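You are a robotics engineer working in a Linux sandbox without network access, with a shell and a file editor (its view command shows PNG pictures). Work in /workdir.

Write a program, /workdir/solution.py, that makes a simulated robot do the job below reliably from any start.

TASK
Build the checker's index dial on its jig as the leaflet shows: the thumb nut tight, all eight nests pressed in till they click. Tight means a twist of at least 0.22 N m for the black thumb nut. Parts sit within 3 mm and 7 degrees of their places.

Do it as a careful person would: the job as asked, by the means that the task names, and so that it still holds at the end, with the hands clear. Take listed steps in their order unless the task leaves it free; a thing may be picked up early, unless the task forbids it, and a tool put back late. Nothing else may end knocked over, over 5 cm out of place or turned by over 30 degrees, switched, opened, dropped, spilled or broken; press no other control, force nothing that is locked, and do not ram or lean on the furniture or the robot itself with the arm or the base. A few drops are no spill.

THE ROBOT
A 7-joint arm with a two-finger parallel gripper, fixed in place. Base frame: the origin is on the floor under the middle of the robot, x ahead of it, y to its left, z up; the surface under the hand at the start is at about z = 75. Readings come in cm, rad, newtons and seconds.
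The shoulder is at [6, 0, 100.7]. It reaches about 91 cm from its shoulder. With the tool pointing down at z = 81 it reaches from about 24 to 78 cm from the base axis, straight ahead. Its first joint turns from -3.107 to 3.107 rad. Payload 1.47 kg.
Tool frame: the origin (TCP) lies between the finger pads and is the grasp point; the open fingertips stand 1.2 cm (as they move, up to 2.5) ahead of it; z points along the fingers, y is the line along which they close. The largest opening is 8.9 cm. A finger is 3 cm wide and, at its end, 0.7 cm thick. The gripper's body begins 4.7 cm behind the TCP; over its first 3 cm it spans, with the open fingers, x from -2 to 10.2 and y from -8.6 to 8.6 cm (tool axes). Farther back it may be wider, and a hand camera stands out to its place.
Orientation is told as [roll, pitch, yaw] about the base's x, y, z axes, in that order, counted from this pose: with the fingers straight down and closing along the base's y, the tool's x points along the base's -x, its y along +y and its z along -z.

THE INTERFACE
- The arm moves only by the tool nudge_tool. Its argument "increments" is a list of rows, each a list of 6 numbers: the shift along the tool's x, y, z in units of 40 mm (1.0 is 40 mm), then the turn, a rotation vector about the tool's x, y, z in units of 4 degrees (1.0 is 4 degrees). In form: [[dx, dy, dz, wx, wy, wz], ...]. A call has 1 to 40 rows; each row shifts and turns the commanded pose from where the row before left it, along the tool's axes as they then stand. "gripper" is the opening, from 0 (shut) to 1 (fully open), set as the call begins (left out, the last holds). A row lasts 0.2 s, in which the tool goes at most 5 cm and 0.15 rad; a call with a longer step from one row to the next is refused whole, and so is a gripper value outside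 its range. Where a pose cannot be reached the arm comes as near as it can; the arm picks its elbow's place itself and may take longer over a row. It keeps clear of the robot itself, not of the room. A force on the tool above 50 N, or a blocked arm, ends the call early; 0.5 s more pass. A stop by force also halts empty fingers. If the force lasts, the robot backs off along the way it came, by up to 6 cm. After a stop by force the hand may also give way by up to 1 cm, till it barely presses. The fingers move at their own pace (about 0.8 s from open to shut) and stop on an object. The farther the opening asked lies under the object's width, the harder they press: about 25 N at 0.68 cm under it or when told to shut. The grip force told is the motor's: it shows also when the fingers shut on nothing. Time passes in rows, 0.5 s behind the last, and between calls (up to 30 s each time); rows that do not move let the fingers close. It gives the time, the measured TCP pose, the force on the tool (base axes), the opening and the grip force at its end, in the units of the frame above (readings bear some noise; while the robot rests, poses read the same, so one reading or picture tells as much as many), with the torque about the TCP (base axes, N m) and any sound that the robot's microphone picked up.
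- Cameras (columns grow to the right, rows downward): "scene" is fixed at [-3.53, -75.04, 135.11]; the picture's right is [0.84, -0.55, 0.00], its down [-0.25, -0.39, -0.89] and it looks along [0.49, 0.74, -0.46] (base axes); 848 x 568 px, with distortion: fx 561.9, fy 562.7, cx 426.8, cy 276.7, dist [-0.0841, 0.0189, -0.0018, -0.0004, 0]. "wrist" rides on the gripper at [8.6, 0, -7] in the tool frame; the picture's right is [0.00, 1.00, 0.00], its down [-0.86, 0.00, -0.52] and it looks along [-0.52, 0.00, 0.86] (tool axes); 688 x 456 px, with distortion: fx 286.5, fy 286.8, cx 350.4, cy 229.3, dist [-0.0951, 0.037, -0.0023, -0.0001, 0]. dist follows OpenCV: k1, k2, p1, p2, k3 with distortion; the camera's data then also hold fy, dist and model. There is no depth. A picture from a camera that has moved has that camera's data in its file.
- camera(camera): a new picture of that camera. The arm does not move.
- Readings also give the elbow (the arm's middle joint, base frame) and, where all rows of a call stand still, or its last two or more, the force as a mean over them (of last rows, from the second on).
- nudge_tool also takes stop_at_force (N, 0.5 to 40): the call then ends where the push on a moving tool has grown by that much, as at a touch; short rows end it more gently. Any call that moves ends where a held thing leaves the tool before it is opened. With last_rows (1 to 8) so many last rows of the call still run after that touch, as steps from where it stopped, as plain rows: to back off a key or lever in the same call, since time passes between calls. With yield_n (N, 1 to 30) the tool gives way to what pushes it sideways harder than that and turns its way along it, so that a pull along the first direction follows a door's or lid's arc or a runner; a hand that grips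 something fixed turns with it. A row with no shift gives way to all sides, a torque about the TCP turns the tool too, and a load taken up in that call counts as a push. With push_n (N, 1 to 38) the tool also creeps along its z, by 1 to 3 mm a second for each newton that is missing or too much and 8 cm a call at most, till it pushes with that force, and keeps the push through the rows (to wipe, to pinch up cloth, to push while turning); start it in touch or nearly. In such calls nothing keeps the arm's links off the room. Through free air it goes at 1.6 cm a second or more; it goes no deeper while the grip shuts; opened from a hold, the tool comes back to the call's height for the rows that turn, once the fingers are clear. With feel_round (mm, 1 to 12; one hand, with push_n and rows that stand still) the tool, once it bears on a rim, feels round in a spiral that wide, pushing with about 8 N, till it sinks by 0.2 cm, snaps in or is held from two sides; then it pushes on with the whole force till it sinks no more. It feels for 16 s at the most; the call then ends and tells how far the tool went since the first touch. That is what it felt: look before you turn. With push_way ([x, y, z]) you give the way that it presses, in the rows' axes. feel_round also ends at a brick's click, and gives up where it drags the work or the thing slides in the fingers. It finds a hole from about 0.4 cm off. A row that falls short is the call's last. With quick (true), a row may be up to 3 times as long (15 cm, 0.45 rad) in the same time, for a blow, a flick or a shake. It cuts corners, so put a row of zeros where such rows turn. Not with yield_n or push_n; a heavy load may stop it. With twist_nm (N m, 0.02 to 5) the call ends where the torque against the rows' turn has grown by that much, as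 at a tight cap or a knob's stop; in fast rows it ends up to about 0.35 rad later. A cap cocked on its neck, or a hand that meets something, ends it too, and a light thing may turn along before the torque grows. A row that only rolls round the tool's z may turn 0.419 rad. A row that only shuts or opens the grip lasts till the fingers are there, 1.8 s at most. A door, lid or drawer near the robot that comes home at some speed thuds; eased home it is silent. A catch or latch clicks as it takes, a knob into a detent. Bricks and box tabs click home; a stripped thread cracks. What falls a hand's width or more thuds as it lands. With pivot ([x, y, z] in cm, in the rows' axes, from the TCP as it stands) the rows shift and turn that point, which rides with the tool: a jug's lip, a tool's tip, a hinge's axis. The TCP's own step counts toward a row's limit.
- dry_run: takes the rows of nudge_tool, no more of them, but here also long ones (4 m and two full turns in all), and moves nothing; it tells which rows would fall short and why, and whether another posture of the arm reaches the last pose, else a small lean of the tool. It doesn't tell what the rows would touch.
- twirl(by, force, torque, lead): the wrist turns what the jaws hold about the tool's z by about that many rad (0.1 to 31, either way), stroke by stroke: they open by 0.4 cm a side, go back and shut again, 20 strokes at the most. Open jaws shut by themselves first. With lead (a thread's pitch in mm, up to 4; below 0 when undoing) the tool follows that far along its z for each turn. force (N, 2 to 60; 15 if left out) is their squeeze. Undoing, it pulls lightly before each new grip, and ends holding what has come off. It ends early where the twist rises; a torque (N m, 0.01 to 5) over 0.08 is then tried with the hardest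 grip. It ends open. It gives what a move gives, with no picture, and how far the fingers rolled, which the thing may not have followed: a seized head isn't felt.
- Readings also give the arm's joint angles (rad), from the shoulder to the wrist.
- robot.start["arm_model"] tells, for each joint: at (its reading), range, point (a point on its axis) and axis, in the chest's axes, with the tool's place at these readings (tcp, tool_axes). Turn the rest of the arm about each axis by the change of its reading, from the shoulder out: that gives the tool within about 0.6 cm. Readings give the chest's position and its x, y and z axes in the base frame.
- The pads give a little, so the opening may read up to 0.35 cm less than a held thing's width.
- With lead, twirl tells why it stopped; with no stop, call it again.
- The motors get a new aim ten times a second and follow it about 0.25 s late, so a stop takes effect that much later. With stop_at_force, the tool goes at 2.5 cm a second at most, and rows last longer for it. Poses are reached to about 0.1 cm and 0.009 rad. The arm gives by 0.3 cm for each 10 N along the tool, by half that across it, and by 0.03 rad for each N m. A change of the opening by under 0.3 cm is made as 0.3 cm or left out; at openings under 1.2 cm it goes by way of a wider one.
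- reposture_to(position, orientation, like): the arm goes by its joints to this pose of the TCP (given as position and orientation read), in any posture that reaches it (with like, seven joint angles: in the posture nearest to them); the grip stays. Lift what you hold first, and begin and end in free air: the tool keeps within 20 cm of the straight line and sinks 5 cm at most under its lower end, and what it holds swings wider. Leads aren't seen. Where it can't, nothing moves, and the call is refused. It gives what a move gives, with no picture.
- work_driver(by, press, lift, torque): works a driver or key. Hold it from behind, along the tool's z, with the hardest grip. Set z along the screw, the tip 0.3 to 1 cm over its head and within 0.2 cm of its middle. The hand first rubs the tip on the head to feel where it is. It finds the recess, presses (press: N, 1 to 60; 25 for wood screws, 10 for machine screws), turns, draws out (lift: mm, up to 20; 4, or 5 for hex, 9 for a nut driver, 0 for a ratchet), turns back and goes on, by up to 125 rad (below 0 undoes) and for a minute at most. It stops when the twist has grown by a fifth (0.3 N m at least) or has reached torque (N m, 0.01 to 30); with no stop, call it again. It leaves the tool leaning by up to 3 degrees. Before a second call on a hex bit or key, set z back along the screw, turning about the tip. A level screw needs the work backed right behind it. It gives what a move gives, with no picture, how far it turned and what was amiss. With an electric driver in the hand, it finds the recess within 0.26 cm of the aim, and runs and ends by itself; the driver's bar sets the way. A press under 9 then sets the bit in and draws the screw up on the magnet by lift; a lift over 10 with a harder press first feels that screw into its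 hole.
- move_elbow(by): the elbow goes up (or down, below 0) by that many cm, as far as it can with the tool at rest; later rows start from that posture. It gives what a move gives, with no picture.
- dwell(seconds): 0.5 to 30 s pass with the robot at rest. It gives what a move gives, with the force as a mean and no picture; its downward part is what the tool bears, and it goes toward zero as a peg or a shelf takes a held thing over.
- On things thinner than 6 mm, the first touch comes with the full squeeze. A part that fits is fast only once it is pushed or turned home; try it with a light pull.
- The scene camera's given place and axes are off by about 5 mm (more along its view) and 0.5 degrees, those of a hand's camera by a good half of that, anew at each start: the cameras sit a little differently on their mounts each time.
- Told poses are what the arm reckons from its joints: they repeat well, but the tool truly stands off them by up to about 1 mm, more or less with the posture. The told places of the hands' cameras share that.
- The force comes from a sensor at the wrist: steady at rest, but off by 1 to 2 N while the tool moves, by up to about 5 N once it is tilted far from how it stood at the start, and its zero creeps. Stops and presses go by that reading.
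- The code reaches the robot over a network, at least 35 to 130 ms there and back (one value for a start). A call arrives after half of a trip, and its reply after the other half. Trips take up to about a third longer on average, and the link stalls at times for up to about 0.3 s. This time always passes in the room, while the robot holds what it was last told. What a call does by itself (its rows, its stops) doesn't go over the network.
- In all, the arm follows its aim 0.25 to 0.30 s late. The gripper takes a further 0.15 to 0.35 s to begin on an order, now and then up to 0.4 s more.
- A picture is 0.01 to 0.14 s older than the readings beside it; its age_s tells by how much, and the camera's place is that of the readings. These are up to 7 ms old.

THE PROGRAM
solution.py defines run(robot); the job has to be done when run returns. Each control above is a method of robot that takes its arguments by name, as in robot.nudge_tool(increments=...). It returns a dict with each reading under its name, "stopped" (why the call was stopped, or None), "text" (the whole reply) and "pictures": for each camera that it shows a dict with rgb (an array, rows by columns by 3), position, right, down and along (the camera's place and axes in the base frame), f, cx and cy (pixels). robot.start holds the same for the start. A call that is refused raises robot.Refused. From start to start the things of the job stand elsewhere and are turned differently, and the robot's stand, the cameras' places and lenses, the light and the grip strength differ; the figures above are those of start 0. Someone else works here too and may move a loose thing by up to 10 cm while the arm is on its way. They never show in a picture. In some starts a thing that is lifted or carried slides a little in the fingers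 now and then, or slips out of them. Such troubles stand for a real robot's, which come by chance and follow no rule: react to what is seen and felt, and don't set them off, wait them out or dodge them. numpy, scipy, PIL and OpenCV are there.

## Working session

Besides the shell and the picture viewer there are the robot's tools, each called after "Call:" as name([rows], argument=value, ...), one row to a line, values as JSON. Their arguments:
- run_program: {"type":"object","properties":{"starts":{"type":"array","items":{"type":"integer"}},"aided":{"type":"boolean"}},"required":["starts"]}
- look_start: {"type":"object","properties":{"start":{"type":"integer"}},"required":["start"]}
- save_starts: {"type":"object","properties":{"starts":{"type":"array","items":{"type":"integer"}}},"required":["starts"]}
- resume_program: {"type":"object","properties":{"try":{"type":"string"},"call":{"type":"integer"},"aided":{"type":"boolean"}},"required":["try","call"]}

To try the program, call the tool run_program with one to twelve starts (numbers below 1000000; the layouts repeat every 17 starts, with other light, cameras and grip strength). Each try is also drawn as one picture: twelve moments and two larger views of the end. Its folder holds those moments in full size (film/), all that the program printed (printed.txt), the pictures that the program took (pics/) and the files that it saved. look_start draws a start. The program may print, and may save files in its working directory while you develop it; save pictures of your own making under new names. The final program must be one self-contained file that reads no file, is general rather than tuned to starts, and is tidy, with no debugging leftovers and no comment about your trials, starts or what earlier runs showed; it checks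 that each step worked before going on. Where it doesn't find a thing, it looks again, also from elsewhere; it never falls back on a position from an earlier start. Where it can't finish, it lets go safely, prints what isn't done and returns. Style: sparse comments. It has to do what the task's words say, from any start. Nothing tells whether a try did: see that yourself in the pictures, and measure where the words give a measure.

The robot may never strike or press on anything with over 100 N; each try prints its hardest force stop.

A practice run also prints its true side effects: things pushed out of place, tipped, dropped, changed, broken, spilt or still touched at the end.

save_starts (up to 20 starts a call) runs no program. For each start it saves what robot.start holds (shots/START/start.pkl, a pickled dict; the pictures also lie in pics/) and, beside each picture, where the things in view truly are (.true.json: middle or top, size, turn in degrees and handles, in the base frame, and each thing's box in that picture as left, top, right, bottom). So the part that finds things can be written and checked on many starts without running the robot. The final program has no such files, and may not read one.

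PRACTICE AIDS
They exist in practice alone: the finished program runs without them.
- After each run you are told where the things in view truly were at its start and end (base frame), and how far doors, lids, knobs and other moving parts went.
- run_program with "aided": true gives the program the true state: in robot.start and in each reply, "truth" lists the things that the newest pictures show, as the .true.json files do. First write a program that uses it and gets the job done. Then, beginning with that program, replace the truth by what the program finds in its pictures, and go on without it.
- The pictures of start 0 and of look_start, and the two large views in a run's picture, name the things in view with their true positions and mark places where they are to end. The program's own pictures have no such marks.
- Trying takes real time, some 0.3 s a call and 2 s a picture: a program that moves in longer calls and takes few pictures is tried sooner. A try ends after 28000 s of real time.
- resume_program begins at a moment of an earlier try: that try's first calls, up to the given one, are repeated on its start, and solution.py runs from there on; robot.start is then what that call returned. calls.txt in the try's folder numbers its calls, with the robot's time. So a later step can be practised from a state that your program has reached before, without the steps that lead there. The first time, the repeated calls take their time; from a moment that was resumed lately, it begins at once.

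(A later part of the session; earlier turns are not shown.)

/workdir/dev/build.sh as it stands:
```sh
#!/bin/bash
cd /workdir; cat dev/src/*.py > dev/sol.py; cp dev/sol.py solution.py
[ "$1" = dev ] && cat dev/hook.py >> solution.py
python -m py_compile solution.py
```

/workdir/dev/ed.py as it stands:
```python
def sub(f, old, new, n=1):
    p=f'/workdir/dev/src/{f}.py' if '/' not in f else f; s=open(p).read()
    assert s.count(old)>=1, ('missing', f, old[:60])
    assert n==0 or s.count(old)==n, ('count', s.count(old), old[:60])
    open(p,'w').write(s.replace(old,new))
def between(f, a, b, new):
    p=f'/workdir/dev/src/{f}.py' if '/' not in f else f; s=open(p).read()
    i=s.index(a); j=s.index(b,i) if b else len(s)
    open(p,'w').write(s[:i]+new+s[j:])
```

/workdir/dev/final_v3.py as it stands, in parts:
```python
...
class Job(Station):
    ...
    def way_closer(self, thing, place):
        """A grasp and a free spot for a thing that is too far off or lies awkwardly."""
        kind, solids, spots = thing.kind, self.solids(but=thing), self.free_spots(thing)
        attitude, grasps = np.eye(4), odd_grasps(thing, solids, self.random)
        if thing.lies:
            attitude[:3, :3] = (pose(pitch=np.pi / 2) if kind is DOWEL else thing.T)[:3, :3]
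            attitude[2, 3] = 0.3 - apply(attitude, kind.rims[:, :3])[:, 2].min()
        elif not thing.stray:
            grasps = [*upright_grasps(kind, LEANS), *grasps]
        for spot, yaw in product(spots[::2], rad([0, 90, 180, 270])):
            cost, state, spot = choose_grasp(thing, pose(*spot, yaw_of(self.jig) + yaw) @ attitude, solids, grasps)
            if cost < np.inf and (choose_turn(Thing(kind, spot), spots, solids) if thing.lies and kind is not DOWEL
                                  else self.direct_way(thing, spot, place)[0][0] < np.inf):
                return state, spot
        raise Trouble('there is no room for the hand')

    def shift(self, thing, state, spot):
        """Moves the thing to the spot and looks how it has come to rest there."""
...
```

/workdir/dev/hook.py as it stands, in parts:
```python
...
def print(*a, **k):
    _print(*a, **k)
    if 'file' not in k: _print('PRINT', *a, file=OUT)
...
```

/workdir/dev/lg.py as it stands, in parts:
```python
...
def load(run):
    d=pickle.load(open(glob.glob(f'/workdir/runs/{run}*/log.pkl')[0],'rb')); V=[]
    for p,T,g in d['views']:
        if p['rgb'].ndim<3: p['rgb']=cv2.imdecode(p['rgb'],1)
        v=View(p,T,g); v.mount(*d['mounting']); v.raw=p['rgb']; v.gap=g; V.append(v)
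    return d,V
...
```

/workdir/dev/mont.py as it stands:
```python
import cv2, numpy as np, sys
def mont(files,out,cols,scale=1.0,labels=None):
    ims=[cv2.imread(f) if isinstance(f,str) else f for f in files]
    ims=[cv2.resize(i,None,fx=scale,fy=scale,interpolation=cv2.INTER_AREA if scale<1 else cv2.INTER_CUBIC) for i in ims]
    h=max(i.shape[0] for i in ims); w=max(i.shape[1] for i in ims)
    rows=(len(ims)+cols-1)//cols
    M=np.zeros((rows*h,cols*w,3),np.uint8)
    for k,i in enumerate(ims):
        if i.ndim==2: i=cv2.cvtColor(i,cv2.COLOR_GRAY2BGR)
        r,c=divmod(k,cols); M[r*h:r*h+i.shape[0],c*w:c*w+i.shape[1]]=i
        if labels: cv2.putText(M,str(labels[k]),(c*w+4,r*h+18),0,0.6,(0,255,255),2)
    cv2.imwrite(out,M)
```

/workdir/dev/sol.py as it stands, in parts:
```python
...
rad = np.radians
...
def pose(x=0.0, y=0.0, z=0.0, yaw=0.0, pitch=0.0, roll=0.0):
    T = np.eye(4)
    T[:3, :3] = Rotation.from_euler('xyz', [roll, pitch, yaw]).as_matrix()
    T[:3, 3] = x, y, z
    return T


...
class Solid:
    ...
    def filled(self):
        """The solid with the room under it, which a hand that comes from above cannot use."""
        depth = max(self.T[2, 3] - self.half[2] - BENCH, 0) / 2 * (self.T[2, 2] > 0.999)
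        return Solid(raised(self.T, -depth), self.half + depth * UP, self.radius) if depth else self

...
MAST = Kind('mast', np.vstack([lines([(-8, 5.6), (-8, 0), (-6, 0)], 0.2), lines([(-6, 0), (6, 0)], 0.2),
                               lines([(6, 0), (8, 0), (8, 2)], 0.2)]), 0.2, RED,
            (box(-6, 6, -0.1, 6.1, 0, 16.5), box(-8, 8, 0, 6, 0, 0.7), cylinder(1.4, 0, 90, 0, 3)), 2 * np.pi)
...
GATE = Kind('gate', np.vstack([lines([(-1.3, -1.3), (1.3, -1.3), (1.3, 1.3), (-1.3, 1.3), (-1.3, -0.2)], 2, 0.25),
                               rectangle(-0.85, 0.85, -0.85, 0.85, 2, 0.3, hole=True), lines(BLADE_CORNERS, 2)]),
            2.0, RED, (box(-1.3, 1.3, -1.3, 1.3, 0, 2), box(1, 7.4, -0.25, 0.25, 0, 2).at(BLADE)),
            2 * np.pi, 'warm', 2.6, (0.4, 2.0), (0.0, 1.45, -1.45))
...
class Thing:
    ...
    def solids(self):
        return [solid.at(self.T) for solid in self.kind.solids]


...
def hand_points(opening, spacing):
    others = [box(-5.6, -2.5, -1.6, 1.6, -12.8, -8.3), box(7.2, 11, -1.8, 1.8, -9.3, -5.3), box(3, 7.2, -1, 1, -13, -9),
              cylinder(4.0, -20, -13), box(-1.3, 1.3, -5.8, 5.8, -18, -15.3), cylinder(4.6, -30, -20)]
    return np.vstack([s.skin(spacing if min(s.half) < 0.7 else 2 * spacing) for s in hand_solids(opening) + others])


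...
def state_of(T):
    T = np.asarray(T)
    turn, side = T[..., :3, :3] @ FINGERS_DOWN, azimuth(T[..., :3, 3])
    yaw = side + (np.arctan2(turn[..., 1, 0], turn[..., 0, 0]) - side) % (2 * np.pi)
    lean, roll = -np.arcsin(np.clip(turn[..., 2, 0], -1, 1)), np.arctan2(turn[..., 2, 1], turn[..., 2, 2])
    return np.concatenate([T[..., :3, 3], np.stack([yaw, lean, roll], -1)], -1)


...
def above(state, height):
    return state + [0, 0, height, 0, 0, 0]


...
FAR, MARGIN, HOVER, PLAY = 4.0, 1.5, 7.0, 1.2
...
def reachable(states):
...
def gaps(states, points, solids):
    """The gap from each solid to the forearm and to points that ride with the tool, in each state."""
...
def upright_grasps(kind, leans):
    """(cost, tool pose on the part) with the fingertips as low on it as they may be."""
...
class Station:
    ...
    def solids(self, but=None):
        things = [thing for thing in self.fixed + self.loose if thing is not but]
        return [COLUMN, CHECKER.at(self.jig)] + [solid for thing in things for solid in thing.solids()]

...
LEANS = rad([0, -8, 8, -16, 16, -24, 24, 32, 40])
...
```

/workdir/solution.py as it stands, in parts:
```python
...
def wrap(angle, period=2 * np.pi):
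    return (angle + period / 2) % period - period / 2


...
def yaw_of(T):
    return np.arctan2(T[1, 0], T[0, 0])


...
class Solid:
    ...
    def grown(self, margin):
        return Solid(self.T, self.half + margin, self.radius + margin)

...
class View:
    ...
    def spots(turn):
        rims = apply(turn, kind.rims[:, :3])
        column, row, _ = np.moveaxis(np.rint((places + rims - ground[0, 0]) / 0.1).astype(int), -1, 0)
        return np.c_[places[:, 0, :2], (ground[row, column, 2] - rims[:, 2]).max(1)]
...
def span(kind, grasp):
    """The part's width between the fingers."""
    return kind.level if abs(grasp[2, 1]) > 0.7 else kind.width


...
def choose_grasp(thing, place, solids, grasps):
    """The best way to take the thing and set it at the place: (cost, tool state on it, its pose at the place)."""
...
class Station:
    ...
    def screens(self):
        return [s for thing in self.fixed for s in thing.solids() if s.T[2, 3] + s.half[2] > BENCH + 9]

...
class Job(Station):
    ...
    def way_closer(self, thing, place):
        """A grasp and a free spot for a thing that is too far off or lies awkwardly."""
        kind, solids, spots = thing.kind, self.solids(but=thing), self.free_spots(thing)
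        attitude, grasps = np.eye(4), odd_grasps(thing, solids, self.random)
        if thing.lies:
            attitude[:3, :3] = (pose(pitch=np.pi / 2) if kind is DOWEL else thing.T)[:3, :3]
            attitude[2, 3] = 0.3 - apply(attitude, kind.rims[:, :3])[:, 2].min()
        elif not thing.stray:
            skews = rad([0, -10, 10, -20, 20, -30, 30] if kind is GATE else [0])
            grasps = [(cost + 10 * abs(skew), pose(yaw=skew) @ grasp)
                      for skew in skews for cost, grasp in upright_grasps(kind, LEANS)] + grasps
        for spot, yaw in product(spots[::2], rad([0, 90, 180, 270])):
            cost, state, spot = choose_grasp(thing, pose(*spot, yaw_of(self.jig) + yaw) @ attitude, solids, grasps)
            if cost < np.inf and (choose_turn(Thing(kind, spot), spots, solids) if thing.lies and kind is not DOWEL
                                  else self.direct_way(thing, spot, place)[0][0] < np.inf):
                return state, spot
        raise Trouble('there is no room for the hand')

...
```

View /workdir/dev/o.png

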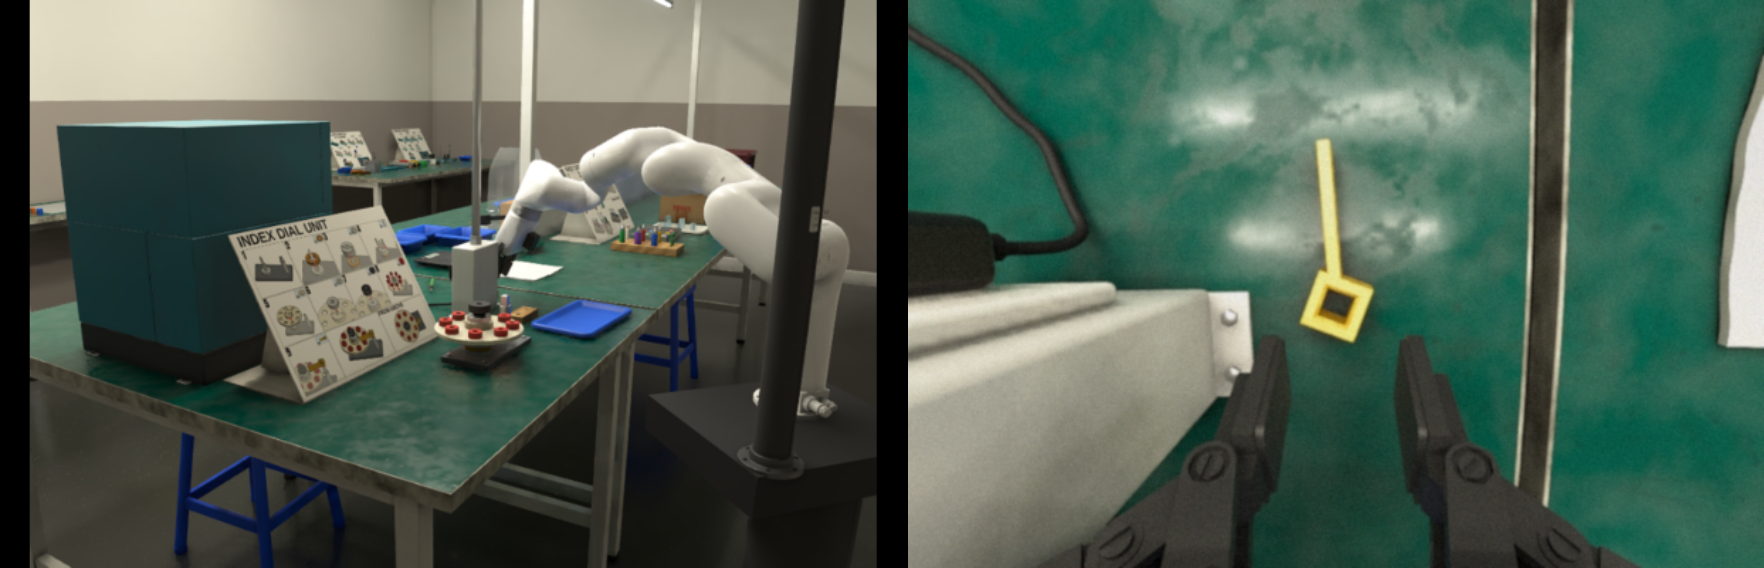

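```bash
cd /workdir/dev && cat > t65.py <<'E'
from lg import *
d=pickle.load(open('g61.pkl','rb')); jig=d['jig']; thing=Thing(GATE,d['gate'])
mast=Thing(MAST,d['mast']).solids()
for skew in (20,30,35):
  for c,g in upright_grasps(GATE,LEANS):
    tool=thing.T@pose(yaw=rad(skew))@g; st=state_of(tool[None])
    if reachable(st)[0] and reachable(above(st,HOVER))[0]:
        print(skew,round(c,1),np.degrees(st[0,4]).round(),st[0,2].round(1),gaps(st,hand_points(3.8,.8),[s.filled() for s in mast+thing.solids()]).round(2))
E
python t65.py
```

```text
20 7.3 24.0 78.3 [[0.3  1.78 4.   0.26 1.84]]
20 7.8 32.0 78.3 [[0.32 1.83 4.   0.25 1.54]]
20 9.3 32.0 78.3 [[0.33 1.87 4.   0.23 1.43]]
20 11.2 40.0 78.3 [[0.32 1.85 4.   0.27 1.5 ]]
30 7.8 32.0 78.3 [[0.85 1.98 4.   0.15 1.54]]
30 9.8 40.0 78.3 [[0.96 2.   4.   0.12 1.59]]
30 11.2 40.0 78.3 [[0.8  1.84 4.   0.12 1.5 ]]
35 9.8 40.0 78.3 [[1.31 2.08 4.   0.18 1.48]]
35 11.2 40.0 78.3 [[1.06 1.84 4.   0.1  1.3 ]]
```

```bash
cd /workdir/dev && python - <<'E'
from ed import *
sub('g_job', """            skews = rad([0, -10, 10, -20, 20, -30, 30] if kind is GATE else [0])
            grasps = [(cost + 10 * abs(skew), pose(yaw=skew) @ grasp)
                      for skew in skews for cost, grasp in upright_grasps(kind, LEANS)] + grasps
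        for spot, yaw in product(spots[::2], rad([0, 90, 180, 270])):
            cost, state, spot = choose_grasp(thing, pose(*spot, yaw_of(self.jig) + yaw) @ attitude, solids, grasps)
""", """            grasps = [*upright_grasps(kind, LEANS), *grasps]
        choices = [(grasps, solids)]
        if kind is GATE and not thing.stray:
            skewed = [(cost + 10 * abs(skew), pose(yaw=skew) @ grasp)
                      for skew in rad([-10, 10, -20, 20, -30, 30]) for cost, grasp in upright_grasps(kind, LEANS)]
            choices.append((skewed, solids + [screen.grown(0.5) for screen in self.screens()]))
        for (grasps, obstacles), spot, yaw in product(choices, spots[::2], rad([0, 90, 180, 270])):
            cost, state, spot = choose_grasp(thing, pose(*spot, yaw_of(self.jig) + yaw) @ attitude, obstacles, grasps)
""")
E
./build.sh && cp ../solution.py final_v4.py && cat final_v4.py diag_gate2.py > ../solution.py; diff final_v3.py final_v4.py
```

```text
1416,1417c1416,1422
<         for spot, yaw in product(spots[::2], rad([0, 90, 180, 270])):
<             cost, state, spot = choose_grasp(thing, pose(*spot, yaw_of(self.jig) + yaw) @ attitude, solids, grasps)
---
>         choices = [(grasps, solids)]
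>         if kind is GATE and not thing.stray:
>             skewed = [(cost + 10 * abs(skew), pose(yaw=skew) @ grasp)
>                       for skew in rad([-10, 10, -20, 20, -30, 30]) for cost, grasp in upright_grasps(kind, LEANS)]
>             choices.append((skewed, solids + [screen.grown(0.5) for screen in self.screens()]))
>         for (grasps, obstacles), spot, yaw in product(choices, spots[::2], rad([0, 90, 180, 270])):
>             cost, state, spot = choose_grasp(thing, pose(*spot, yaw_of(self.jig) + yaw) @ attitude, obstacles, grasps)
1458a1464,1465
>         if kind is GATE and not thing.stray:    # the jaws turn it square to them
>             T = T @ pose(yaw=wrap(yaw_of(grasp), np.pi / 2))
```

Call:
resume_program(try="066_start141421", call=709, aided=true)

```text
start 141421: the program ran to its end; ended at 1341 s after 11 calls; force stops 0; side effects: id gate is still touched; picture: runs/072_start141421/film.png
truly, at the start (base frame, cm): bronze thrust ring middle [33.9, 52.7, 75.5], turned -25.0 degrees; dial hub middle [32.3, 63.8, 76.2], turned -133.0 degrees; index dial middle [17.4, 56.8, 76.1], turned -49.0 degrees; steel clamp ring middle [19.4, 81.2, 75.5], turned 84.0 degrees; steel dowel middle [59.9, 29.8, 77.4], turned -45.0 degrees; steel dowel middle [63.0, 26.7, 77.4], turned -45.0 degrees; yellow reject gate middle [76.9, 25.2, 76.0], turned -157.0 degrees; red nest middle [49.5, 19.7, 76.3], turned -50.0 degrees; red nest middle [52.9, 15.7, 76.3], turned -50.0 degrees; red nest middle [56.2, 11.7, 76.3], turned -50.0 degrees; red nest middle [59.5, 7.7, 76.3], turned -50.0 degrees; red nest middle [53.7, 23.2, 76.3], turned -50.0 degrees; red nest middle [57.0, 19.2, 76.3], turned -50.0 degrees; red nest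 middle [60.3, 15.2, 76.3], turned -50.0 degrees; red nest middle [63.7, 11.2, 76.3], turned -50.0 degrees; black thumb nut middle [10.2, 71.8, 76.1], turned -111.0 degrees
truly, at the end (base frame, cm): bronze thrust ring middle [39.5, 45.1, 77.5], turned -27.0 degrees; dial hub middle [39.5, 45.1, 79.2], turned 136.0 degrees; index dial middle [39.5, 45.2, 81.5], turned -45.0 degrees; steel clamp ring middle [39.4, 45.2, 83.1], turned 55.0 degrees; yellow reject gate middle [83.3, 31.6, 76.0], turned -157.0 degrees; red nest middle [45.4, 47.6, 81.4], turned -7.0 degrees; red nest middle [37.0, 51.1, 81.4], turned -13.0 degrees; red nest middle [33.6, 42.7, 81.4], turned -34.0 degrees; red nest middle [41.9, 39.3, 81.4], turned -52.0 degrees; red nest middle [41.9, 51.1, 81.4], turned -50.0 degrees; red nest middle [33.6, 47.6, 81.4], turned -78.0 degrees; red nest middle [37.0, 39.3, 81.4], turned -81.0 degrees; black thumb nut middle [39.5, 45.1, 84.7], turned 37.0 degrees; optical thread checker plug middle [73.7, 39.7, 84.0], turned 135.0 degrees; dowel holder middle [61.5, 28.3, 75.9], turned -45.0 degrees; pen middle [95.5, 41.7, 75.5], turned 165.0 degrees
pick [81.2 29.5 75. ] -157.0 [80.4 28.5 78.3] [233.  32.   0.]
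the fingers did not close on the part
```

```bash
cd /workdir/dev && python - <<'E'
from ed import *
sub('g_job', """        if kind is GATE and not thing.stray:    # the jaws turn it square to them
            T = T @ pose(yaw=wrap(yaw_of(grasp), np.pi / 2))
""", "")
sub('g_job', """            skewed = [(cost + 10 * abs(skew), pose(yaw=skew) @ grasp)
                      for skew in rad([-10, 10, -20, 20, -30, 30]) for cost, grasp in upright_grasps(kind, LEANS)]
            choices.append((skewed, solids + [screen.grown(0.5) for screen in self.screens()]))
""", """            by_corners = [(cost, pose(yaw=skew) @ grasp)
                          for skew in rad([45, 37, 53, 30, 60]) for cost, grasp in upright_grasps(kind, LEANS)]
            choices.append((by_corners, solids + [screen.grown(0.5) for screen in self.screens()]))
""")
sub('e_planning', """    return kind.level if abs(grasp[2, 1]) > 0.7 else kind.width
""", """    x, y, z = np.abs(grasp[:3, 1])
    if z > 0.7:
        return kind.level
    return kind.width * (x + y) if kind is GATE and min(x, y) > 0.4 else kind.width
""")
E
./build.sh && cp ../solution.py final_v4.py && cat final_v4.py diag_gate2.py > ../solution.py
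```

```text
(no output)
```

Call:
resume_program(try="066_start141421", call=709, aided=true)

```text
start 141421: the program ran to its end; ended at 1451 s after 66 calls; force stops 0; side effects: none; picture: runs/073_start141421/film.png
truly, at the start (base frame, cm): bronze thrust ring middle [33.9, 52.7, 75.5], turned -25.0 degrees; dial hub middle [32.3, 63.8, 76.2], turned -133.0 degrees; index dial middle [17.4, 56.8, 76.1], turned -49.0 degrees; steel clamp ring middle [19.4, 81.2, 75.5], turned 84.0 degrees; steel dowel middle [59.9, 29.8, 77.4], turned -45.0 degrees; steel dowel middle [63.0, 26.7, 77.4], turned -45.0 degrees; yellow reject gate middle [76.9, 25.2, 76.0], turned -157.0 degrees; red nest middle [49.5, 19.7, 76.3], turned -50.0 degrees; red nest middle [52.9, 15.7, 76.3], turned -50.0 degrees; red nest middle [56.2, 11.7, 76.3], turned -50.0 degrees; red nest middle [59.5, 7.7, 76.3], turned -50.0 degrees; red nest middle [53.7, 23.2, 76.3], turned -50.0 degrees; red nest middle [57.0, 19.2, 76.3], turned -50.0 degrees; red nest middle [60.3, 15.2, 76.3], turned -50.0 degrees; red nest middle [63.7, 11.2, 76.3], turned -50.0 degrees; black thumb nut middle [10.2, 71.8, 76.1], turned -111.0 degrees
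truly, at the end (base frame, cm): bronze thrust ring middle [39.5, 45.1, 77.5], turned -27.0 degrees; dial hub middle [39.5, 45.1, 79.2], turned 136.0 degrees; index dial middle [39.5, 45.2, 81.5], turned -45.0 degrees; steel clamp ring middle [39.4, 45.2, 83.1], turned 55.0 degrees; yellow reject gate middle [44.5, 38.5, 83.7], turned -45.0 degrees; red nest middle [45.4, 47.6, 81.4], turned -7.0 degrees; red nest middle [37.0, 51.1, 81.4], turned -13.0 degrees; red nest middle [33.6, 42.7, 81.4], turned -34.0 degrees; red nest middle [41.9, 39.3, 81.4], turned -52.0 degrees; red nest middle [45.4, 42.7, 81.4], turned -36.0 degrees; red nest middle [41.9, 51.1, 81.4], turned -50.0 degrees; red nest middle [33.6, 47.6, 81.4], turned -78.0 degrees; red nest middle [37.0, 39.3, 81.4], turned -81.0 degrees; black thumb nut middle [39.5, 45.1, 84.7], turned 37.0 degrees; dowel holder middle [61.5, 28.3, 75.9], turned -45.0 degrees; optical thread checker plug middle [73.7, 39.7, 84.0], turned 135.0 degrees
pick [81.2 29.5 75. ] -157.0 [80.3 28.1 78.3] [240.  40.   0.]
short [-0.01  0.04  0.39  0.   -0.   -0.  ] stopped in row 25: the force on the tool changed by as much as was asked; the commanded pose now lies on the row's line, as far along as the tool got [0.2, -0.7, 1.1] [0.08, -0.06, -0.05] [0.894, 0.576, 0.162, 1.895, 0.641, 1.07, -2.382]
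pick [18.3 48.  75. ] -45.0 [18.3 48.  77.9] [315.  -0.   0.]
short [-0.01  0.01  0.71  0.    0.    0.  ] stopped in row 33: the force on the tool changed by as much as was asked; the commanded pose now lies on the row's line, as far along as the tool got [-0.1, -0.8, 1.0] [0.11, 0.01, -0.01] [0.859, 0.405, -0.131, 1.838, 0.049, 0.899, -1.66]
done
```

```bash
cd /workdir && cp dev/final_v4.py solution.py && wc -l solution.py && python -m py_compile solution.py && diff dev/final_v3.py solution.py; tail -30 solution.py
```

```text
1705 solution.py
875c875,878
<     return kind.level if abs(grasp[2, 1]) > 0.7 else kind.width
---
>     x, y, z = np.abs(grasp[:3, 1])
>     if z > 0.7:
>         return kind.level
>     return kind.width * (x + y) if kind is GATE and min(x, y) > 0.4 else kind.width
1416,1417c1419,1425
<         for spot, yaw in product(spots[::2], rad([0, 90, 180, 270])):
<             cost, state, spot = choose_grasp(thing, pose(*spot, yaw_of(self.jig) + yaw) @ attitude, solids, grasps)
---
>         choices = [(grasps, solids)]
>         if kind is GATE and not thing.stray:
>             by_corners = [(cost, pose(yaw=skew) @ grasp)
>                           for skew in rad([45, 37, 53, 30, 60]) for cost, grasp in upright_grasps(kind, LEANS)]
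>             choices.append((by_corners, solids + [screen.grown(0.5) for screen in self.screens()]))
>         for (grasps, obstacles), spot, yaw in product(choices, spots[::2], rad([0, 90, 180, 270])):
>             cost, state, spot = choose_grasp(thing, pose(*spot, yaw_of(self.jig) + yaw) @ attitude, obstacles, grasps)
            place, spread = self.place_of(step), (0.03, 0.03, 0.3, 0, 0, 0.03 * bool(kind.period))
            T, share = fit([view], kind, place, spread, (5, 3, 2), screens)
            # Only its colour tells the thrust ring from the bare flange under it.
            coloured_right = kind is not THRUST_RING or has_colour(face_colour([view], kind, T, screens), kind.colour)
            if share > 0.55 and coloured_right and norm((T - place)[:2, 3]) < 0.5 and -0.65 < (T - place)[2, 3] < 0.4:
                return True
        return False

    def follow_dial(self, view, screens):
        """The dial has some play on its dowels: its nests and its empty holes tell how it is turned now."""
        dial, *nests = [thing for thing in self.fixed if thing.kind in (DIAL, NEST)]
        outline = np.vstack([circle(8.5, 0.78, n=72), *[circle(1.3, 2, *p, n=18) for p in NEST_PLACES[:len(nests)]],
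                             *[circle(1.0, 0.78, *p, n=14, hole=True) for p in NEST_PLACES[len(nests) + 1:]]])
        T, share = best_of(fit([view], replace(DIAL, outline=outline), self.jig @ pose(z=5.4, yaw=yaw),
                               (0.05, 0.05, 0, 0, 0, 0.02), (6, 3, 2), screens) for yaw in rad([0, -2.5, 2.5]))
        if share > 0.6:
            dial.T = T
            for nest, place in zip(nests, NEST_PLACES):
                nest.T = T @ pose(*place)


def run(robot):
    job = Job(robot)
    try:
        job.build()
    except (GiveUp, robot.Refused) as reason:
        print(f'Stopping: {reason}')
    finally:
        job.stand_down()
        print('Not done: ' + '; '.join(step.title for step in job.left) if job.left else 'The index dial is built.')
```

Call:
run_program(starts=[500,504,505,508,510,511,512,513,514,518])

```text
start 500: the program ran to its end; ended at 1265 s after 693 calls; force stops 0; side effects: none; picture: runs/074_start500/film.png
truly, at the start (base frame, cm): bronze thrust ring middle [56.7, 21.7, 75.5], turned 81.0 degrees; dial hub middle [55.9, 40.3, 76.2], turned -12.0 degrees; index dial middle [41.5, 28.7, 76.1], turned -96.0 degrees; steel clamp ring middle [42.8, 47.9, 75.5], turned 148.0 degrees; steel dowel middle [56.5, -16.6, 77.4], turned -86.0 degrees; steel dowel middle [56.9, -21.0, 77.4], turned -86.0 degrees; yellow reject gate middle [55.8, -30.2, 76.0], turned 169.0 degrees; red nest middle [37.9, -13.8, 76.3], turned -94.0 degrees; red nest middle [37.6, -19.0, 76.3], turned -94.0 degrees; red nest middle [37.2, -24.2, 76.3], turned -94.0 degrees; red nest middle [36.9, -29.3, 76.3], turned -94.0 degrees; red nest middle [43.3, -14.1, 76.3], turned -94.0 degrees; red nest middle [43.0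, -19.3, 76.3], turned -94.0 degrees; red nest middle [42.6, -24.5, 76.3], turned -94.0 degrees; red nest middle [42.3, -29.7, 76.3], turned -94.0 degrees; black thumb nut middle [58.2, 51.5, 76.1], turned 12.0 degrees
truly, at the end (base frame, cm): index dial middle [49.9, 9.0, 81.5], turned -90.0 degrees; steel clamp ring middle [49.9, 9.0, 83.1], turned 146.0 degrees; yellow reject gate middle [48.8, 0.8, 83.7], turned -90.0 degrees; red nest middle [55.8, 6.5, 81.4], turned -38.0 degrees; red nest middle [52.3, 14.9, 81.4], turned -50.0 degrees; red nest middle [44.0, 11.5, 81.4], turned -139.0 degrees; red nest middle [47.4, 3.1, 81.4], turned -94.0 degrees; red nest middle [52.3, 3.1, 81.4], turned -81.0 degrees; red nest middle [55.8, 11.4, 81.4], turned -95.0 degrees; red nest middle [47.4, 14.9, 81.4], turned -124.0 degrees; red nest middle [43.9, 6.6, 81.4], turned -5.0 degrees; black thumb nut middle [49.8, 9.0, 84.7], turned -26.0 degrees; nest tray middle [40.1, -21.7, 75.7], turned -94.0 degrees; dowel holder middle [56.7, -18.8, 75.9], turned -86.0 degrees
nest 2 clicked in: the fingers met something
The index dial is built.

start 504: the program ran to its end; ended at 1149 s after 608 calls; force stops 0; side effects: none; picture: runs/074_start504/film.png
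truly, at the start (base frame, cm): bronze thrust ring middle [43.2, 47.6, 75.5], turned -147.0 degrees; dial hub middle [38.2, 56.1, 76.2], turned 145.0 degrees; index dial middle [23.3, 48.3, 76.1], turned 55.0 degrees; steel clamp ring middle [23.2, 69.4, 75.5], turned -62.0 degrees; steel dowel middle [68.6, 26.0, 77.4], turned -34.0 degrees; steel dowel middle [72.3, 23.6, 77.4], turned -34.0 degrees; yellow reject gate middle [70.1, 41.0, 76.0], turned -172.0 degrees; red nest middle [54.8, 18.0, 76.3], turned -61.0 degrees; red nest middle [57.3, 13.5, 76.3], turned -61.0 degrees; red nest middle [59.9, 9.0, 76.3], turned -61.0 degrees; red nest middle [59.5, 20.7, 76.3], turned -61.0 degrees; red nest middle [62.0, 16.1, 76.3], turned -61.0 degrees; red nest middle [64.6, 11.6, 76.3], turned -61.0 degrees; red nest middle [67.2, 7.1, 76.3], turned -61.0 degrees; black thumb nut middle [8.8, 57.7, 76.1], turned -82.0 degrees
truly, at the end (base frame, cm): index dial middle [46.6, 38.1, 81.5], turned 135.0 degrees; steel clamp ring middle [46.5, 38.1, 83.1], turned -61.0 degrees; yellow reject gate middle [51.6, 31.5, 83.8], turned -45.0 degrees; red nest middle [52.5, 35.6, 81.4], turned -31.0 degrees; red nest middle [44.1, 44.0, 81.4], turned 0.0 degrees; red nest middle [40.7, 35.6, 81.4], turned -90.0 degrees; red nest middle [44.1, 32.2, 81.4], turned -46.0 degrees; red nest middle [52.5, 40.5, 81.4], turned 0.0 degrees; red nest middle [49.0, 44.0, 81.4], turned -49.0 degrees; red nest middle [40.7, 40.5, 81.4], turned -48.0 degrees; red nest middle [49.0, 32.2, 81.4], turned -46.0 degrees; black thumb nut middle [46.5, 38.0, 84.7], turned -123.0 degrees; nest tray middle [61.0, 12.6, 75.7], turned -61.0 degrees
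hub on the key: the part slipped out of the fingers
nest 5 clicked in: the fingers did not close on the part
The index dial is built.

start 505: the program ran to its end; ended at 1030 s after 541 calls; force stops 0; side effects: none; picture: runs/074_start505/film.png
truly, at the start (base frame, cm): bronze thrust ring middle [20.9, 37.0, 75.5], turned -31.0 degrees; dial hub middle [27.3, 57.3, 76.2], turned -75.0 degrees; index dial middle [11.7, 51.9, 76.1], turned -41.0 degrees; steel clamp ring middle [-1.2, 60.3, 75.5], turned 100.0 degrees; steel dowel middle [55.3, 33.3, 77.4], turned -43.0 degrees; steel dowel middle [58.5, 30.3, 77.4], turned -43.0 degrees; yellow reject gate middle [75.7, 23.0, 76.0], turned -63.0 degrees; red nest middle [45.9, 20.4, 76.3], turned -44.0 degrees; red nest middle [49.6, 16.7, 76.3], turned -44.0 degrees; red nest middle [53.3, 13.1, 76.3], turned -44.0 degrees; red nest middle [57.0, 9.5, 76.3], turned -44.0 degrees; red nest middle [49.6, 24.2, 76.3], turned -44.0 degrees; red nest middle [53.3, 20.6, 76.3], turned -44.0 degrees; red nest middle [57.1, 17.0, 76.3], turned -44.0 degrees; red nest middle [60.8, 13.3, 76.3], turned -44.0 degrees; nest tray middle [53.3, 16.9, 75.7], turned -44.0 degrees
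truly, at the end (base frame, cm): index dial middle [35.9, 41.6, 81.5], turned -45.0 degrees; steel clamp ring middle [35.9, 41.6, 83.1], turned 100.0 degrees; yellow reject gate middle [41.0, 35.0, 83.7], turned -45.0 degrees; red nest middle [41.8, 44.1, 81.4], turned 1.0 degrees; red nest middle [33.4, 47.5, 81.4], turned 1.0 degrees; red nest middle [30.0, 39.2, 81.4], turned -89.0 degrees; red nest middle [38.4, 35.7, 81.4], turned -44.0 degrees; red nest middle [41.8, 39.2, 81.4], turned -36.0 degrees; red nest middle [38.3, 47.6, 81.4], turned -44.0 degrees; red nest middle [30.0, 44.1, 81.4], turned -74.0 degrees; red nest middle [33.5, 35.7, 81.4], turned -44.0 degrees; black thumb nut middle [35.9, 41.6, 84.7], turned -3.0 degrees; nest tray middle [53.3, 16.9, 75.7], turned -44.0 degrees; dowel holder middle [56.9, 31.8, 75.9], turned -43.0 degrees
The index dial is built.

start 508: the program ran to its end; ended at 1295 s after 665 calls; force stops 0; side effects: none; picture: runs/074_start508/film.png
truly, at the start (base frame, cm): bronze thrust ring middle [33.9, 52.7, 75.5], turned -25.0 degrees; dial hub middle [32.3, 63.8, 76.2], turned -133.0 degrees; index dial middle [17.4, 56.8, 76.1], turned -49.0 degrees; steel clamp ring middle [19.4, 81.2, 75.5], turned 84.0 degrees; steel dowel middle [59.9, 29.8, 77.4], turned -45.0 degrees; steel dowel middle [63.0, 26.7, 77.4], turned -45.0 degrees; yellow reject gate middle [76.9, 25.2, 76.0], turned -157.0 degrees; red nest middle [49.5, 19.7, 76.3], turned -50.0 degrees; red nest middle [52.9, 15.7, 76.3], turned -50.0 degrees; red nest middle [56.2, 11.7, 76.3], turned -50.0 degrees; red nest middle [59.5, 7.7, 76.3], turned -50.0 degrees; red nest middle [53.7, 23.2, 76.3], turned -50.0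 degrees; red nest middle [57.0, 19.2, 76.3], turned -50.0 degrees; red nest middle [60.3, 15.2, 76.3], turned -50.0 degrees; red nest middle [63.7, 11.2, 76.3], turned -50.0 degrees; nest tray middle [56.6, 15.5, 75.7], turned -50.0 degrees
truly, at the end (base frame, cm): index dial middle [39.5, 45.2, 81.5], turned -45.0 degrees; steel clamp ring middle [39.5, 45.2, 83.1], turned 56.0 degrees; yellow reject gate middle [44.5, 38.6, 83.7], turned -45.0 degrees; red nest middle [45.4, 47.6, 81.4], turned -6.0 degrees; red nest middle [37.0, 51.1, 81.4], turned -6.0 degrees; red nest middle [33.6, 42.7, 81.4], turned -95.0 degrees; red nest middle [42.0, 39.2, 81.4], turned -54.0 degrees; red nest middle [45.4, 42.7, 81.4], turned -36.0 degrees; red nest middle [41.9, 51.1, 81.4], turned -53.0 degrees; red nest middle [33.6, 47.6, 81.4], turned -81.0 degrees; red nest middle [37.1, 39.2, 81.4], turned -81.0 degrees; black thumb nut middle [39.5, 45.1, 84.7], turned -152.0 degrees; nest tray middle [56.6, 15.5, 75.7], turned -50.0 degrees
dial on the dowels: the fingers did not close on the part
gate on the post: no gate is in sight
The index dial is built.

start 510: the program ran to its end; ended at 1412 s after 773 calls; force stops 0; side effects: none; picture: runs/074_start510/film.png
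truly, at the start (base frame, cm): bronze thrust ring middle [27.2, -2.9, 75.5], turned -61.0 degrees; dial hub middle [27.3, 12.1, 76.2], turned 32.0 degrees; index dial middle [31.8, 33.0, 76.1], turned -91.0 degrees; steel clamp ring middle [44.5, 21.8, 75.5], turned 93.0 degrees; steel dowel middle [44.5, -17.0, 77.4], turned -58.0 degrees; steel dowel middle [46.8, -20.7, 77.4], turned -58.0 degrees; yellow reject gate middle [58.6, -33.9, 76.0], turned 24.0 degrees; red nest middle [26.9, -15.9, 76.3], turned -91.0 degrees; red nest middle [26.8, -21.1, 76.3], turned -91.0 degrees; red nest middle [26.7, -26.3, 76.3], turned -91.0 degrees; red nest middle [26.6, -31.5, 76.3], turned -91.0 degrees; red nest middle [32.3, -16.0, 76.3], turned -91.0 degrees; red nest middle [32.2, -21.2, 76.3], turned -91.0 degrees; red nest middle [32.1, -26.4, 76.3], turned -91.0 degrees; red nest middle [32.0, -31.6, 76.3], turned -91.0 degrees; black thumb nut middle [50.4, 48.5, 76.1], turned 122.0 degrees
truly, at the end (base frame, cm): index dial middle [39.8, 9.1, 81.5], turned -90.0 degrees; steel clamp ring middle [39.8, 9.1, 83.1], turned 93.0 degrees; yellow reject gate middle [38.7, 0.8, 83.7], turned -90.0 degrees; red nest middle [45.8, 6.6, 81.4], turned -47.0 degrees; red nest middle [42.3, 15.0, 81.4], turned -46.0 degrees; red nest middle [37.4, 3.1, 81.4], turned -176.0 degrees; red nest middle [33.9, 6.6, 81.4], turned -120.0 degrees; red nest middle [42.3, 3.1, 81.4], turned -76.0 degrees; red nest middle [45.8, 11.5, 81.4], turned -34.0 degrees; red nest middle [37.4, 15.0, 81.4], turned -122.0 degrees; red nest middle [33.9, 11.5, 81.4], turned -44.0 degrees; black thumb nut middle [39.8, 9.0, 84.7], turned 79.0 degrees; dowel holder middle [45.6, -18.9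, 75.9], turned -58.0 degrees; leaflet middle [60.1, 21.4, 88.3], turned -91.0 degrees; nest tray middle [29.5, -23.8, 75.7], turned -91.0 degrees
hub on the key: the part slipped out of the fingers
nest 8 clicked in: no nest is in sight
The index dial is built.

start 511: the program ran to its end; ended at 1064 s after 550 calls; force stops 0; side effects: none; picture: runs/074_start511/film.png
truly, at the start (base frame, cm): bronze thrust ring middle [22.1, 32.5, 75.5], turned 95.0 degrees; dial hub middle [24.0, 53.8, 76.2], turned -48.0 degrees; index dial middle [13.9, 44.8, 76.1], turned -43.0 degrees; steel clamp ring middle [8.7, 63.0, 75.5], turned -149.0 degrees; steel dowel middle [53.2, 28.5, 77.4], turned -44.0 degrees; steel dowel middle [56.3, 25.4, 77.4], turned -44.0 degrees; yellow reject gate middle [49.2, 36.7, 76.0], turned 7.0 degrees; red nest middle [44.7, 11.8, 76.3], turned -42.0 degrees; red nest middle [48.6, 8.3, 76.3], turned -42.0 degrees; red nest middle [52.5, 4.9, 76.3], turned -42.0 degrees; red nest middle [56.4, 1.4, 76.3], turned -42.0 degrees; red nest middle [48.3, 15.8, 76.3], turned -42.0 degrees; red nest middle [52.2, 12.4, 76.3], turned -42.0 degrees; red nest middle [56.1, 8.9, 76.3], turned -42.0 degrees; red nest middle [60.0, 5.4, 76.3], turned -42.0 degrees; black thumb nut middle [1.6, 52.6, 76.1], turned -157.0 degrees
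truly, at the end (base frame, cm): index dial middle [32.4, 38.1, 81.5], turned -45.0 degrees; steel clamp ring middle [32.4, 38.1, 83.1], turned -150.0 degrees; yellow reject gate middle [37.5, 31.5, 83.7], turned -45.0 degrees; red nest middle [38.3, 40.5, 81.4], turned 5.0 degrees; red nest middle [30.0, 44.0, 81.4], turned 4.0 degrees; red nest middle [26.5, 35.6, 81.4], turned -26.0 degrees; red nest middle [34.9, 32.2, 81.4], turned -39.0 degrees; red nest middle [38.3, 35.6, 81.4], turned -27.0 degrees; red nest middle [34.9, 44.0, 81.4], turned -41.0 degrees; red nest middle [26.5, 40.5, 81.4], turned -71.0 degrees; red nest middle [30.0, 32.2, 81.4], turned 49.0 degrees; black thumb nut middle [32.4, 38.0, 84.7], turned 158.0 degrees; dowel holder middle [54.8, 26.9, 75.9], turned -43.0 degrees; nest tray middle [52.4, 8.6, 75.7], turned -42.0 degrees
The index dial is built.

start 512: the program ran to its end; ended at 991 s after 540 calls; force stops 0; side effects: none; picture: runs/074_start512/film.png
truly, at the start (base frame, cm): bronze thrust ring middle [46.3, 5.8, 75.5], turned -21.0 degrees; dial hub middle [29.2, -0.1, 76.2], turned 29.0 degrees; index dial middle [31.7, 14.7, 76.1], turned -96.0 degrees; steel clamp ring middle [39.8, 31.2, 75.5], turned -161.0 degrees; steel dowel middle [48.7, -29.9, 77.4], turned -90.0 degrees; steel dowel middle [48.7, -34.3, 77.4], turned -90.0 degrees; yellow reject gate middle [45.9, -42.1, 76.0], turned -173.0 degrees; red nest middle [27.8, -25.9, 76.3], turned -91.0 degrees; red nest middle [27.7, -31.1, 76.3], turned -91.0 degrees; red nest middle [27.7, -36.3, 76.3], turned -91.0 degrees; red nest middle [27.6, -41.5, 76.3], turned -91.0 degrees; red nest middle [33.2, -25.9, 76.3], turned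 -91.0 degrees; red nest middle [33.1, -31.1, 76.3], turned -91.0 degrees; red nest middle [33.1, -36.3, 76.3], turned -91.0 degrees; red nest middle [33.0, -41.5, 76.3], turned -91.0 degrees; black thumb nut middle [46.0, 20.0, 76.1], turned -143.0 degrees
truly, at the end (base frame, cm): bronze thrust ring middle [39.8, -6.0, 77.5], turned -20.0 degrees; index dial middle [39.9, -6.0, 81.5], turned -90.0 degrees; steel clamp ring middle [39.9, -6.0, 83.1], turned -162.0 degrees; yellow reject gate middle [38.8, -14.2, 83.7], turned -90.0 degrees; red nest middle [45.8, -8.5, 81.4], turned -46.0 degrees; red nest middle [42.3, -0.1, 81.4], turned -46.0 degrees; red nest middle [33.9, -3.5, 81.4], turned -136.0 degrees; red nest middle [37.4, -11.9, 81.4], turned -91.0 degrees; red nest middle [42.3, -11.9, 81.4], turned -76.0 degrees; red nest middle [45.8, -3.6, 81.4], turned -90.0 degrees; red nest middle [37.4, -0.1, 81.4], turned -123.0 degrees; red nest middle [33.9, -8.4, 81.4], turned -91.0 degrees; black thumb nut middle [39.8, -6.0, 84.7], turned 164.0 degrees; nest tray middle [30.4, -33.7, 75.7], turned -91.0 degrees; dowel holder middle [48.7, -32.1, 75.9], turned -90.0 degrees; leaflet middle [62.7, 9.0, 88.3], turned -90.0 degrees
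The index dial is built.

start 513: the program ran to its end; ended at 1049 s after 532 calls; force stops 0; side effects: none; picture: runs/074_start513/film.png
truly, at the start (base frame, cm): bronze thrust ring middle [31.9, 17.1, 75.5], turned -40.0 degrees; dial hub middle [49.8, 25.1, 76.2], turned 153.0 degrees; index dial middle [34.7, 35.5, 76.1], turned -7.0 degrees; steel clamp ring middle [50.6, 50.4, 75.5], turned -71.0 degrees; steel dowel middle [54.6, -1.9, 77.4], turned -118.0 degrees; steel dowel middle [52.5, -5.8, 77.4], turned -118.0 degrees; yellow reject gate middle [67.8, -26.3, 76.0], turned 144.0 degrees; red nest middle [32.0, -11.4, 76.3], turned -90.0 degrees; red nest middle [32.1, -16.6, 76.3], turned -90.0 degrees; red nest middle [32.1, -21.8, 76.3], turned -90.0 degrees; red nest middle [32.1, -27.0, 76.3], turned -90.0 degrees; red nest middle [37.4, -11.4, 76.3], turned -90.0 degrees; red nest middle [37.5, -16.6, 76.3], turned -90.0 degrees; red nest middle [37.5, -21.8, 76.3], turned -90.0 degrees; red nest middle [37.5, -27.0, 76.3], turned -90.0 degrees; black thumb nut middle [32.4, 51.8, 76.1], turned 151.0 degrees
truly, at the end (base frame, cm): bronze thrust ring middle [44.9, 14.0, 77.5], turned -44.0 degrees; index dial middle [44.8, 14.1, 81.5], turned -90.0 degrees; steel clamp ring middle [44.8, 14.1, 83.1], turned -87.0 degrees; yellow reject gate middle [43.8, 5.8, 83.7], turned -91.0 degrees; red nest middle [50.7, 11.6, 81.4], turned -45.0 degrees; red nest middle [47.3, 20.0, 81.4], turned -43.0 degrees; red nest middle [38.9, 16.5, 81.4], turned -134.0 degrees; red nest middle [42.4, 8.2, 81.4], turned -90.0 degrees; red nest middle [47.3, 8.1, 81.4], turned -73.0 degrees; red nest middle [50.8, 16.5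, 81.4], turned -90.0 degrees; red nest middle [42.4, 20.0, 81.4], turned -121.0 degrees; red nest middle [38.9, 11.6, 81.4], turned 0.0 degrees; black thumb nut middle [44.8, 14.0, 84.7], turned 117.0 degrees; dowel holder middle [53.5, -3.8, 75.9], turned -119.0 degrees; nest tray middle [34.8, -19.2, 75.7], turned -90.0 degrees; leaflet middle [66.1, 27.2, 88.3], turned -89.0 degrees
The index dial is built.

start 514: the program ran to its end; ended at 1026 s after 547 calls; force stops 0; side effects: none; picture: runs/074_start514/film.png
truly, at the start (base frame, cm): bronze thrust ring middle [52.7, 39.0, 75.5], turned 31.0 degrees; dial hub middle [27.2, 56.4, 76.2], turned -108.0 degrees; index dial middle [12.4, 51.6, 76.1], turned -45.0 degrees; steel clamp ring middle [22.3, 39.7, 75.5], turned -158.0 degrees; steel dowel middle [54.2, 30.3, 77.4], turned -38.0 degrees; steel dowel middle [57.6, 27.6, 77.4], turned -38.0 degrees; yellow reject gate middle [72.2, 16.4, 76.0], turned -172.0 degrees; red nest middle [46.4, 14.9, 76.3], turned -37.0 degrees; red nest middle [50.5, 11.7, 76.3], turned -37.0 degrees; red nest middle [54.7, 8.6, 76.3], turned -37.0 degrees; red nest middle [58.8, 5.4, 76.3], turned -37.0 degrees; red nest middle [49.7, 19.2, 76.3], turned -37.0 degrees; red nest middle [53.8, 16.0, 76.3], turned -37.0 degrees; red nest middle [57.9, 12.8, 76.3], turned -37.0 degrees; red nest middle [62.1, 9.7, 76.3], turned -37.0 degrees; black thumb nut middle [20.2, 66.6, 76.1], turned -169.0 degrees
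truly, at the end (base frame, cm): index dial middle [35.9, 41.6, 81.5], turned -45.0 degrees; steel clamp ring middle [36.0, 41.6, 83.1], turned 171.0 degrees; yellow reject gate middle [41.0, 34.9, 83.7], turned -44.0 degrees; red nest middle [41.9, 44.1, 81.4], turned -8.0 degrees; red nest middle [33.5, 47.6, 81.4], turned -7.0 degrees; red nest middle [30.0, 39.2, 81.4], turned -38.0 degrees; red nest middle [38.4, 35.7, 81.4], turned -38.0 degrees; red nest middle [41.8, 39.2, 81.4], turned -38.0 degrees; red nest middle [38.4, 47.5, 81.4], turned -37.0 degrees; red nest middle [30.0, 44.1, 81.4], turned 41.0 degrees; red nest middle [33.5, 35.7, 81.4], turned -55.0 degrees; black thumb nut middle [35.9, 41.6, 84.7], turned 143.0 degrees; nest tray middle [54.2, 12.3, 75.7], turned -37.0 degrees; dowel holder middle [55.9, 28.9, 75.9], turned -38.0 degrees
The index dial is built.

start 518: the program ran to its end; ended at 1172 s after 637 calls; force stops 0; side effects: none; picture: runs/074_start518/film.png
truly, at the start (base frame, cm): bronze thrust ring middle [23.5, 57.3, 75.5], turned -9.0 degrees; dial hub middle [-4.6, 56.6, 76.2], turned 98.0 degrees; index dial middle [9.4, 48.4, 76.1], turned 122.0 degrees; steel clamp ring middle [11.6, 68.2, 75.5], turned 17.0 degrees; steel dowel middle [52.1, 26.9, 77.4], turned -68.0 degrees; steel dowel middle [53.7, 22.9, 77.4], turned -68.0 degrees; yellow reject gate middle [50.1, 44.3, 76.0], turned -90.0 degrees; red nest middle [36.0, 16.0, 76.3], turned -42.0 degrees; red nest middle [39.9, 12.5, 76.3], turned -42.0 degrees; red nest middle [43.8, 9.0, 76.3], turned -42.0 degrees; red nest middle [47.6, 5.5, 76.3], turned -42.0 degrees; red nest middle [39.6, 20.0, 76.3], turned -42.0 degrees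; red nest middle [43.5, 16.5, 76.3], turned -42.0 degrees; red nest middle [47.4, 13.0, 76.3], turned -42.0 degrees; red nest middle [51.2, 9.6, 76.3], turned -42.0 degrees; black thumb nut middle [3.5, 65.2, 76.1], turned 41.0 degrees
truly, at the end (base frame, cm): index dial middle [28.9, 41.6, 81.5], turned 135.0 degrees; steel clamp ring middle [28.8, 41.6, 83.1], turned 16.0 degrees; yellow reject gate middle [33.9, 35.0, 83.7], turned -45.0 degrees; red nest middle [34.8, 44.1, 81.4], turned 5.0 degrees; red nest middle [26.4, 47.6, 81.4], turned 5.0 degrees; red nest middle [22.9, 39.2, 81.4], turned -26.0 degrees; red nest middle [31.3, 35.7, 81.4], turned -41.0 degrees; red nest middle [34.8, 39.2, 81.4], turned -26.0 degrees; red nest middle [31.3, 47.6, 81.4], turned -36.0 degrees; red nest middle [22.9, 44.1, 81.4], turned -65.0 degrees; red nest middle [26.4, 35.7, 81.4], turned -74.0 degrees; black thumb nut middle [28.9, 41.6, 84.7], turned 9.0 degrees; nest tray middle [43.6, 12.8, 75.7], turned -42.0 degrees; dowel holder middle [52.9, 24.9, 75.9], turned -68.0 degrees
thumb nut tight: the fingers did not close on the part
The index dial is built.
```

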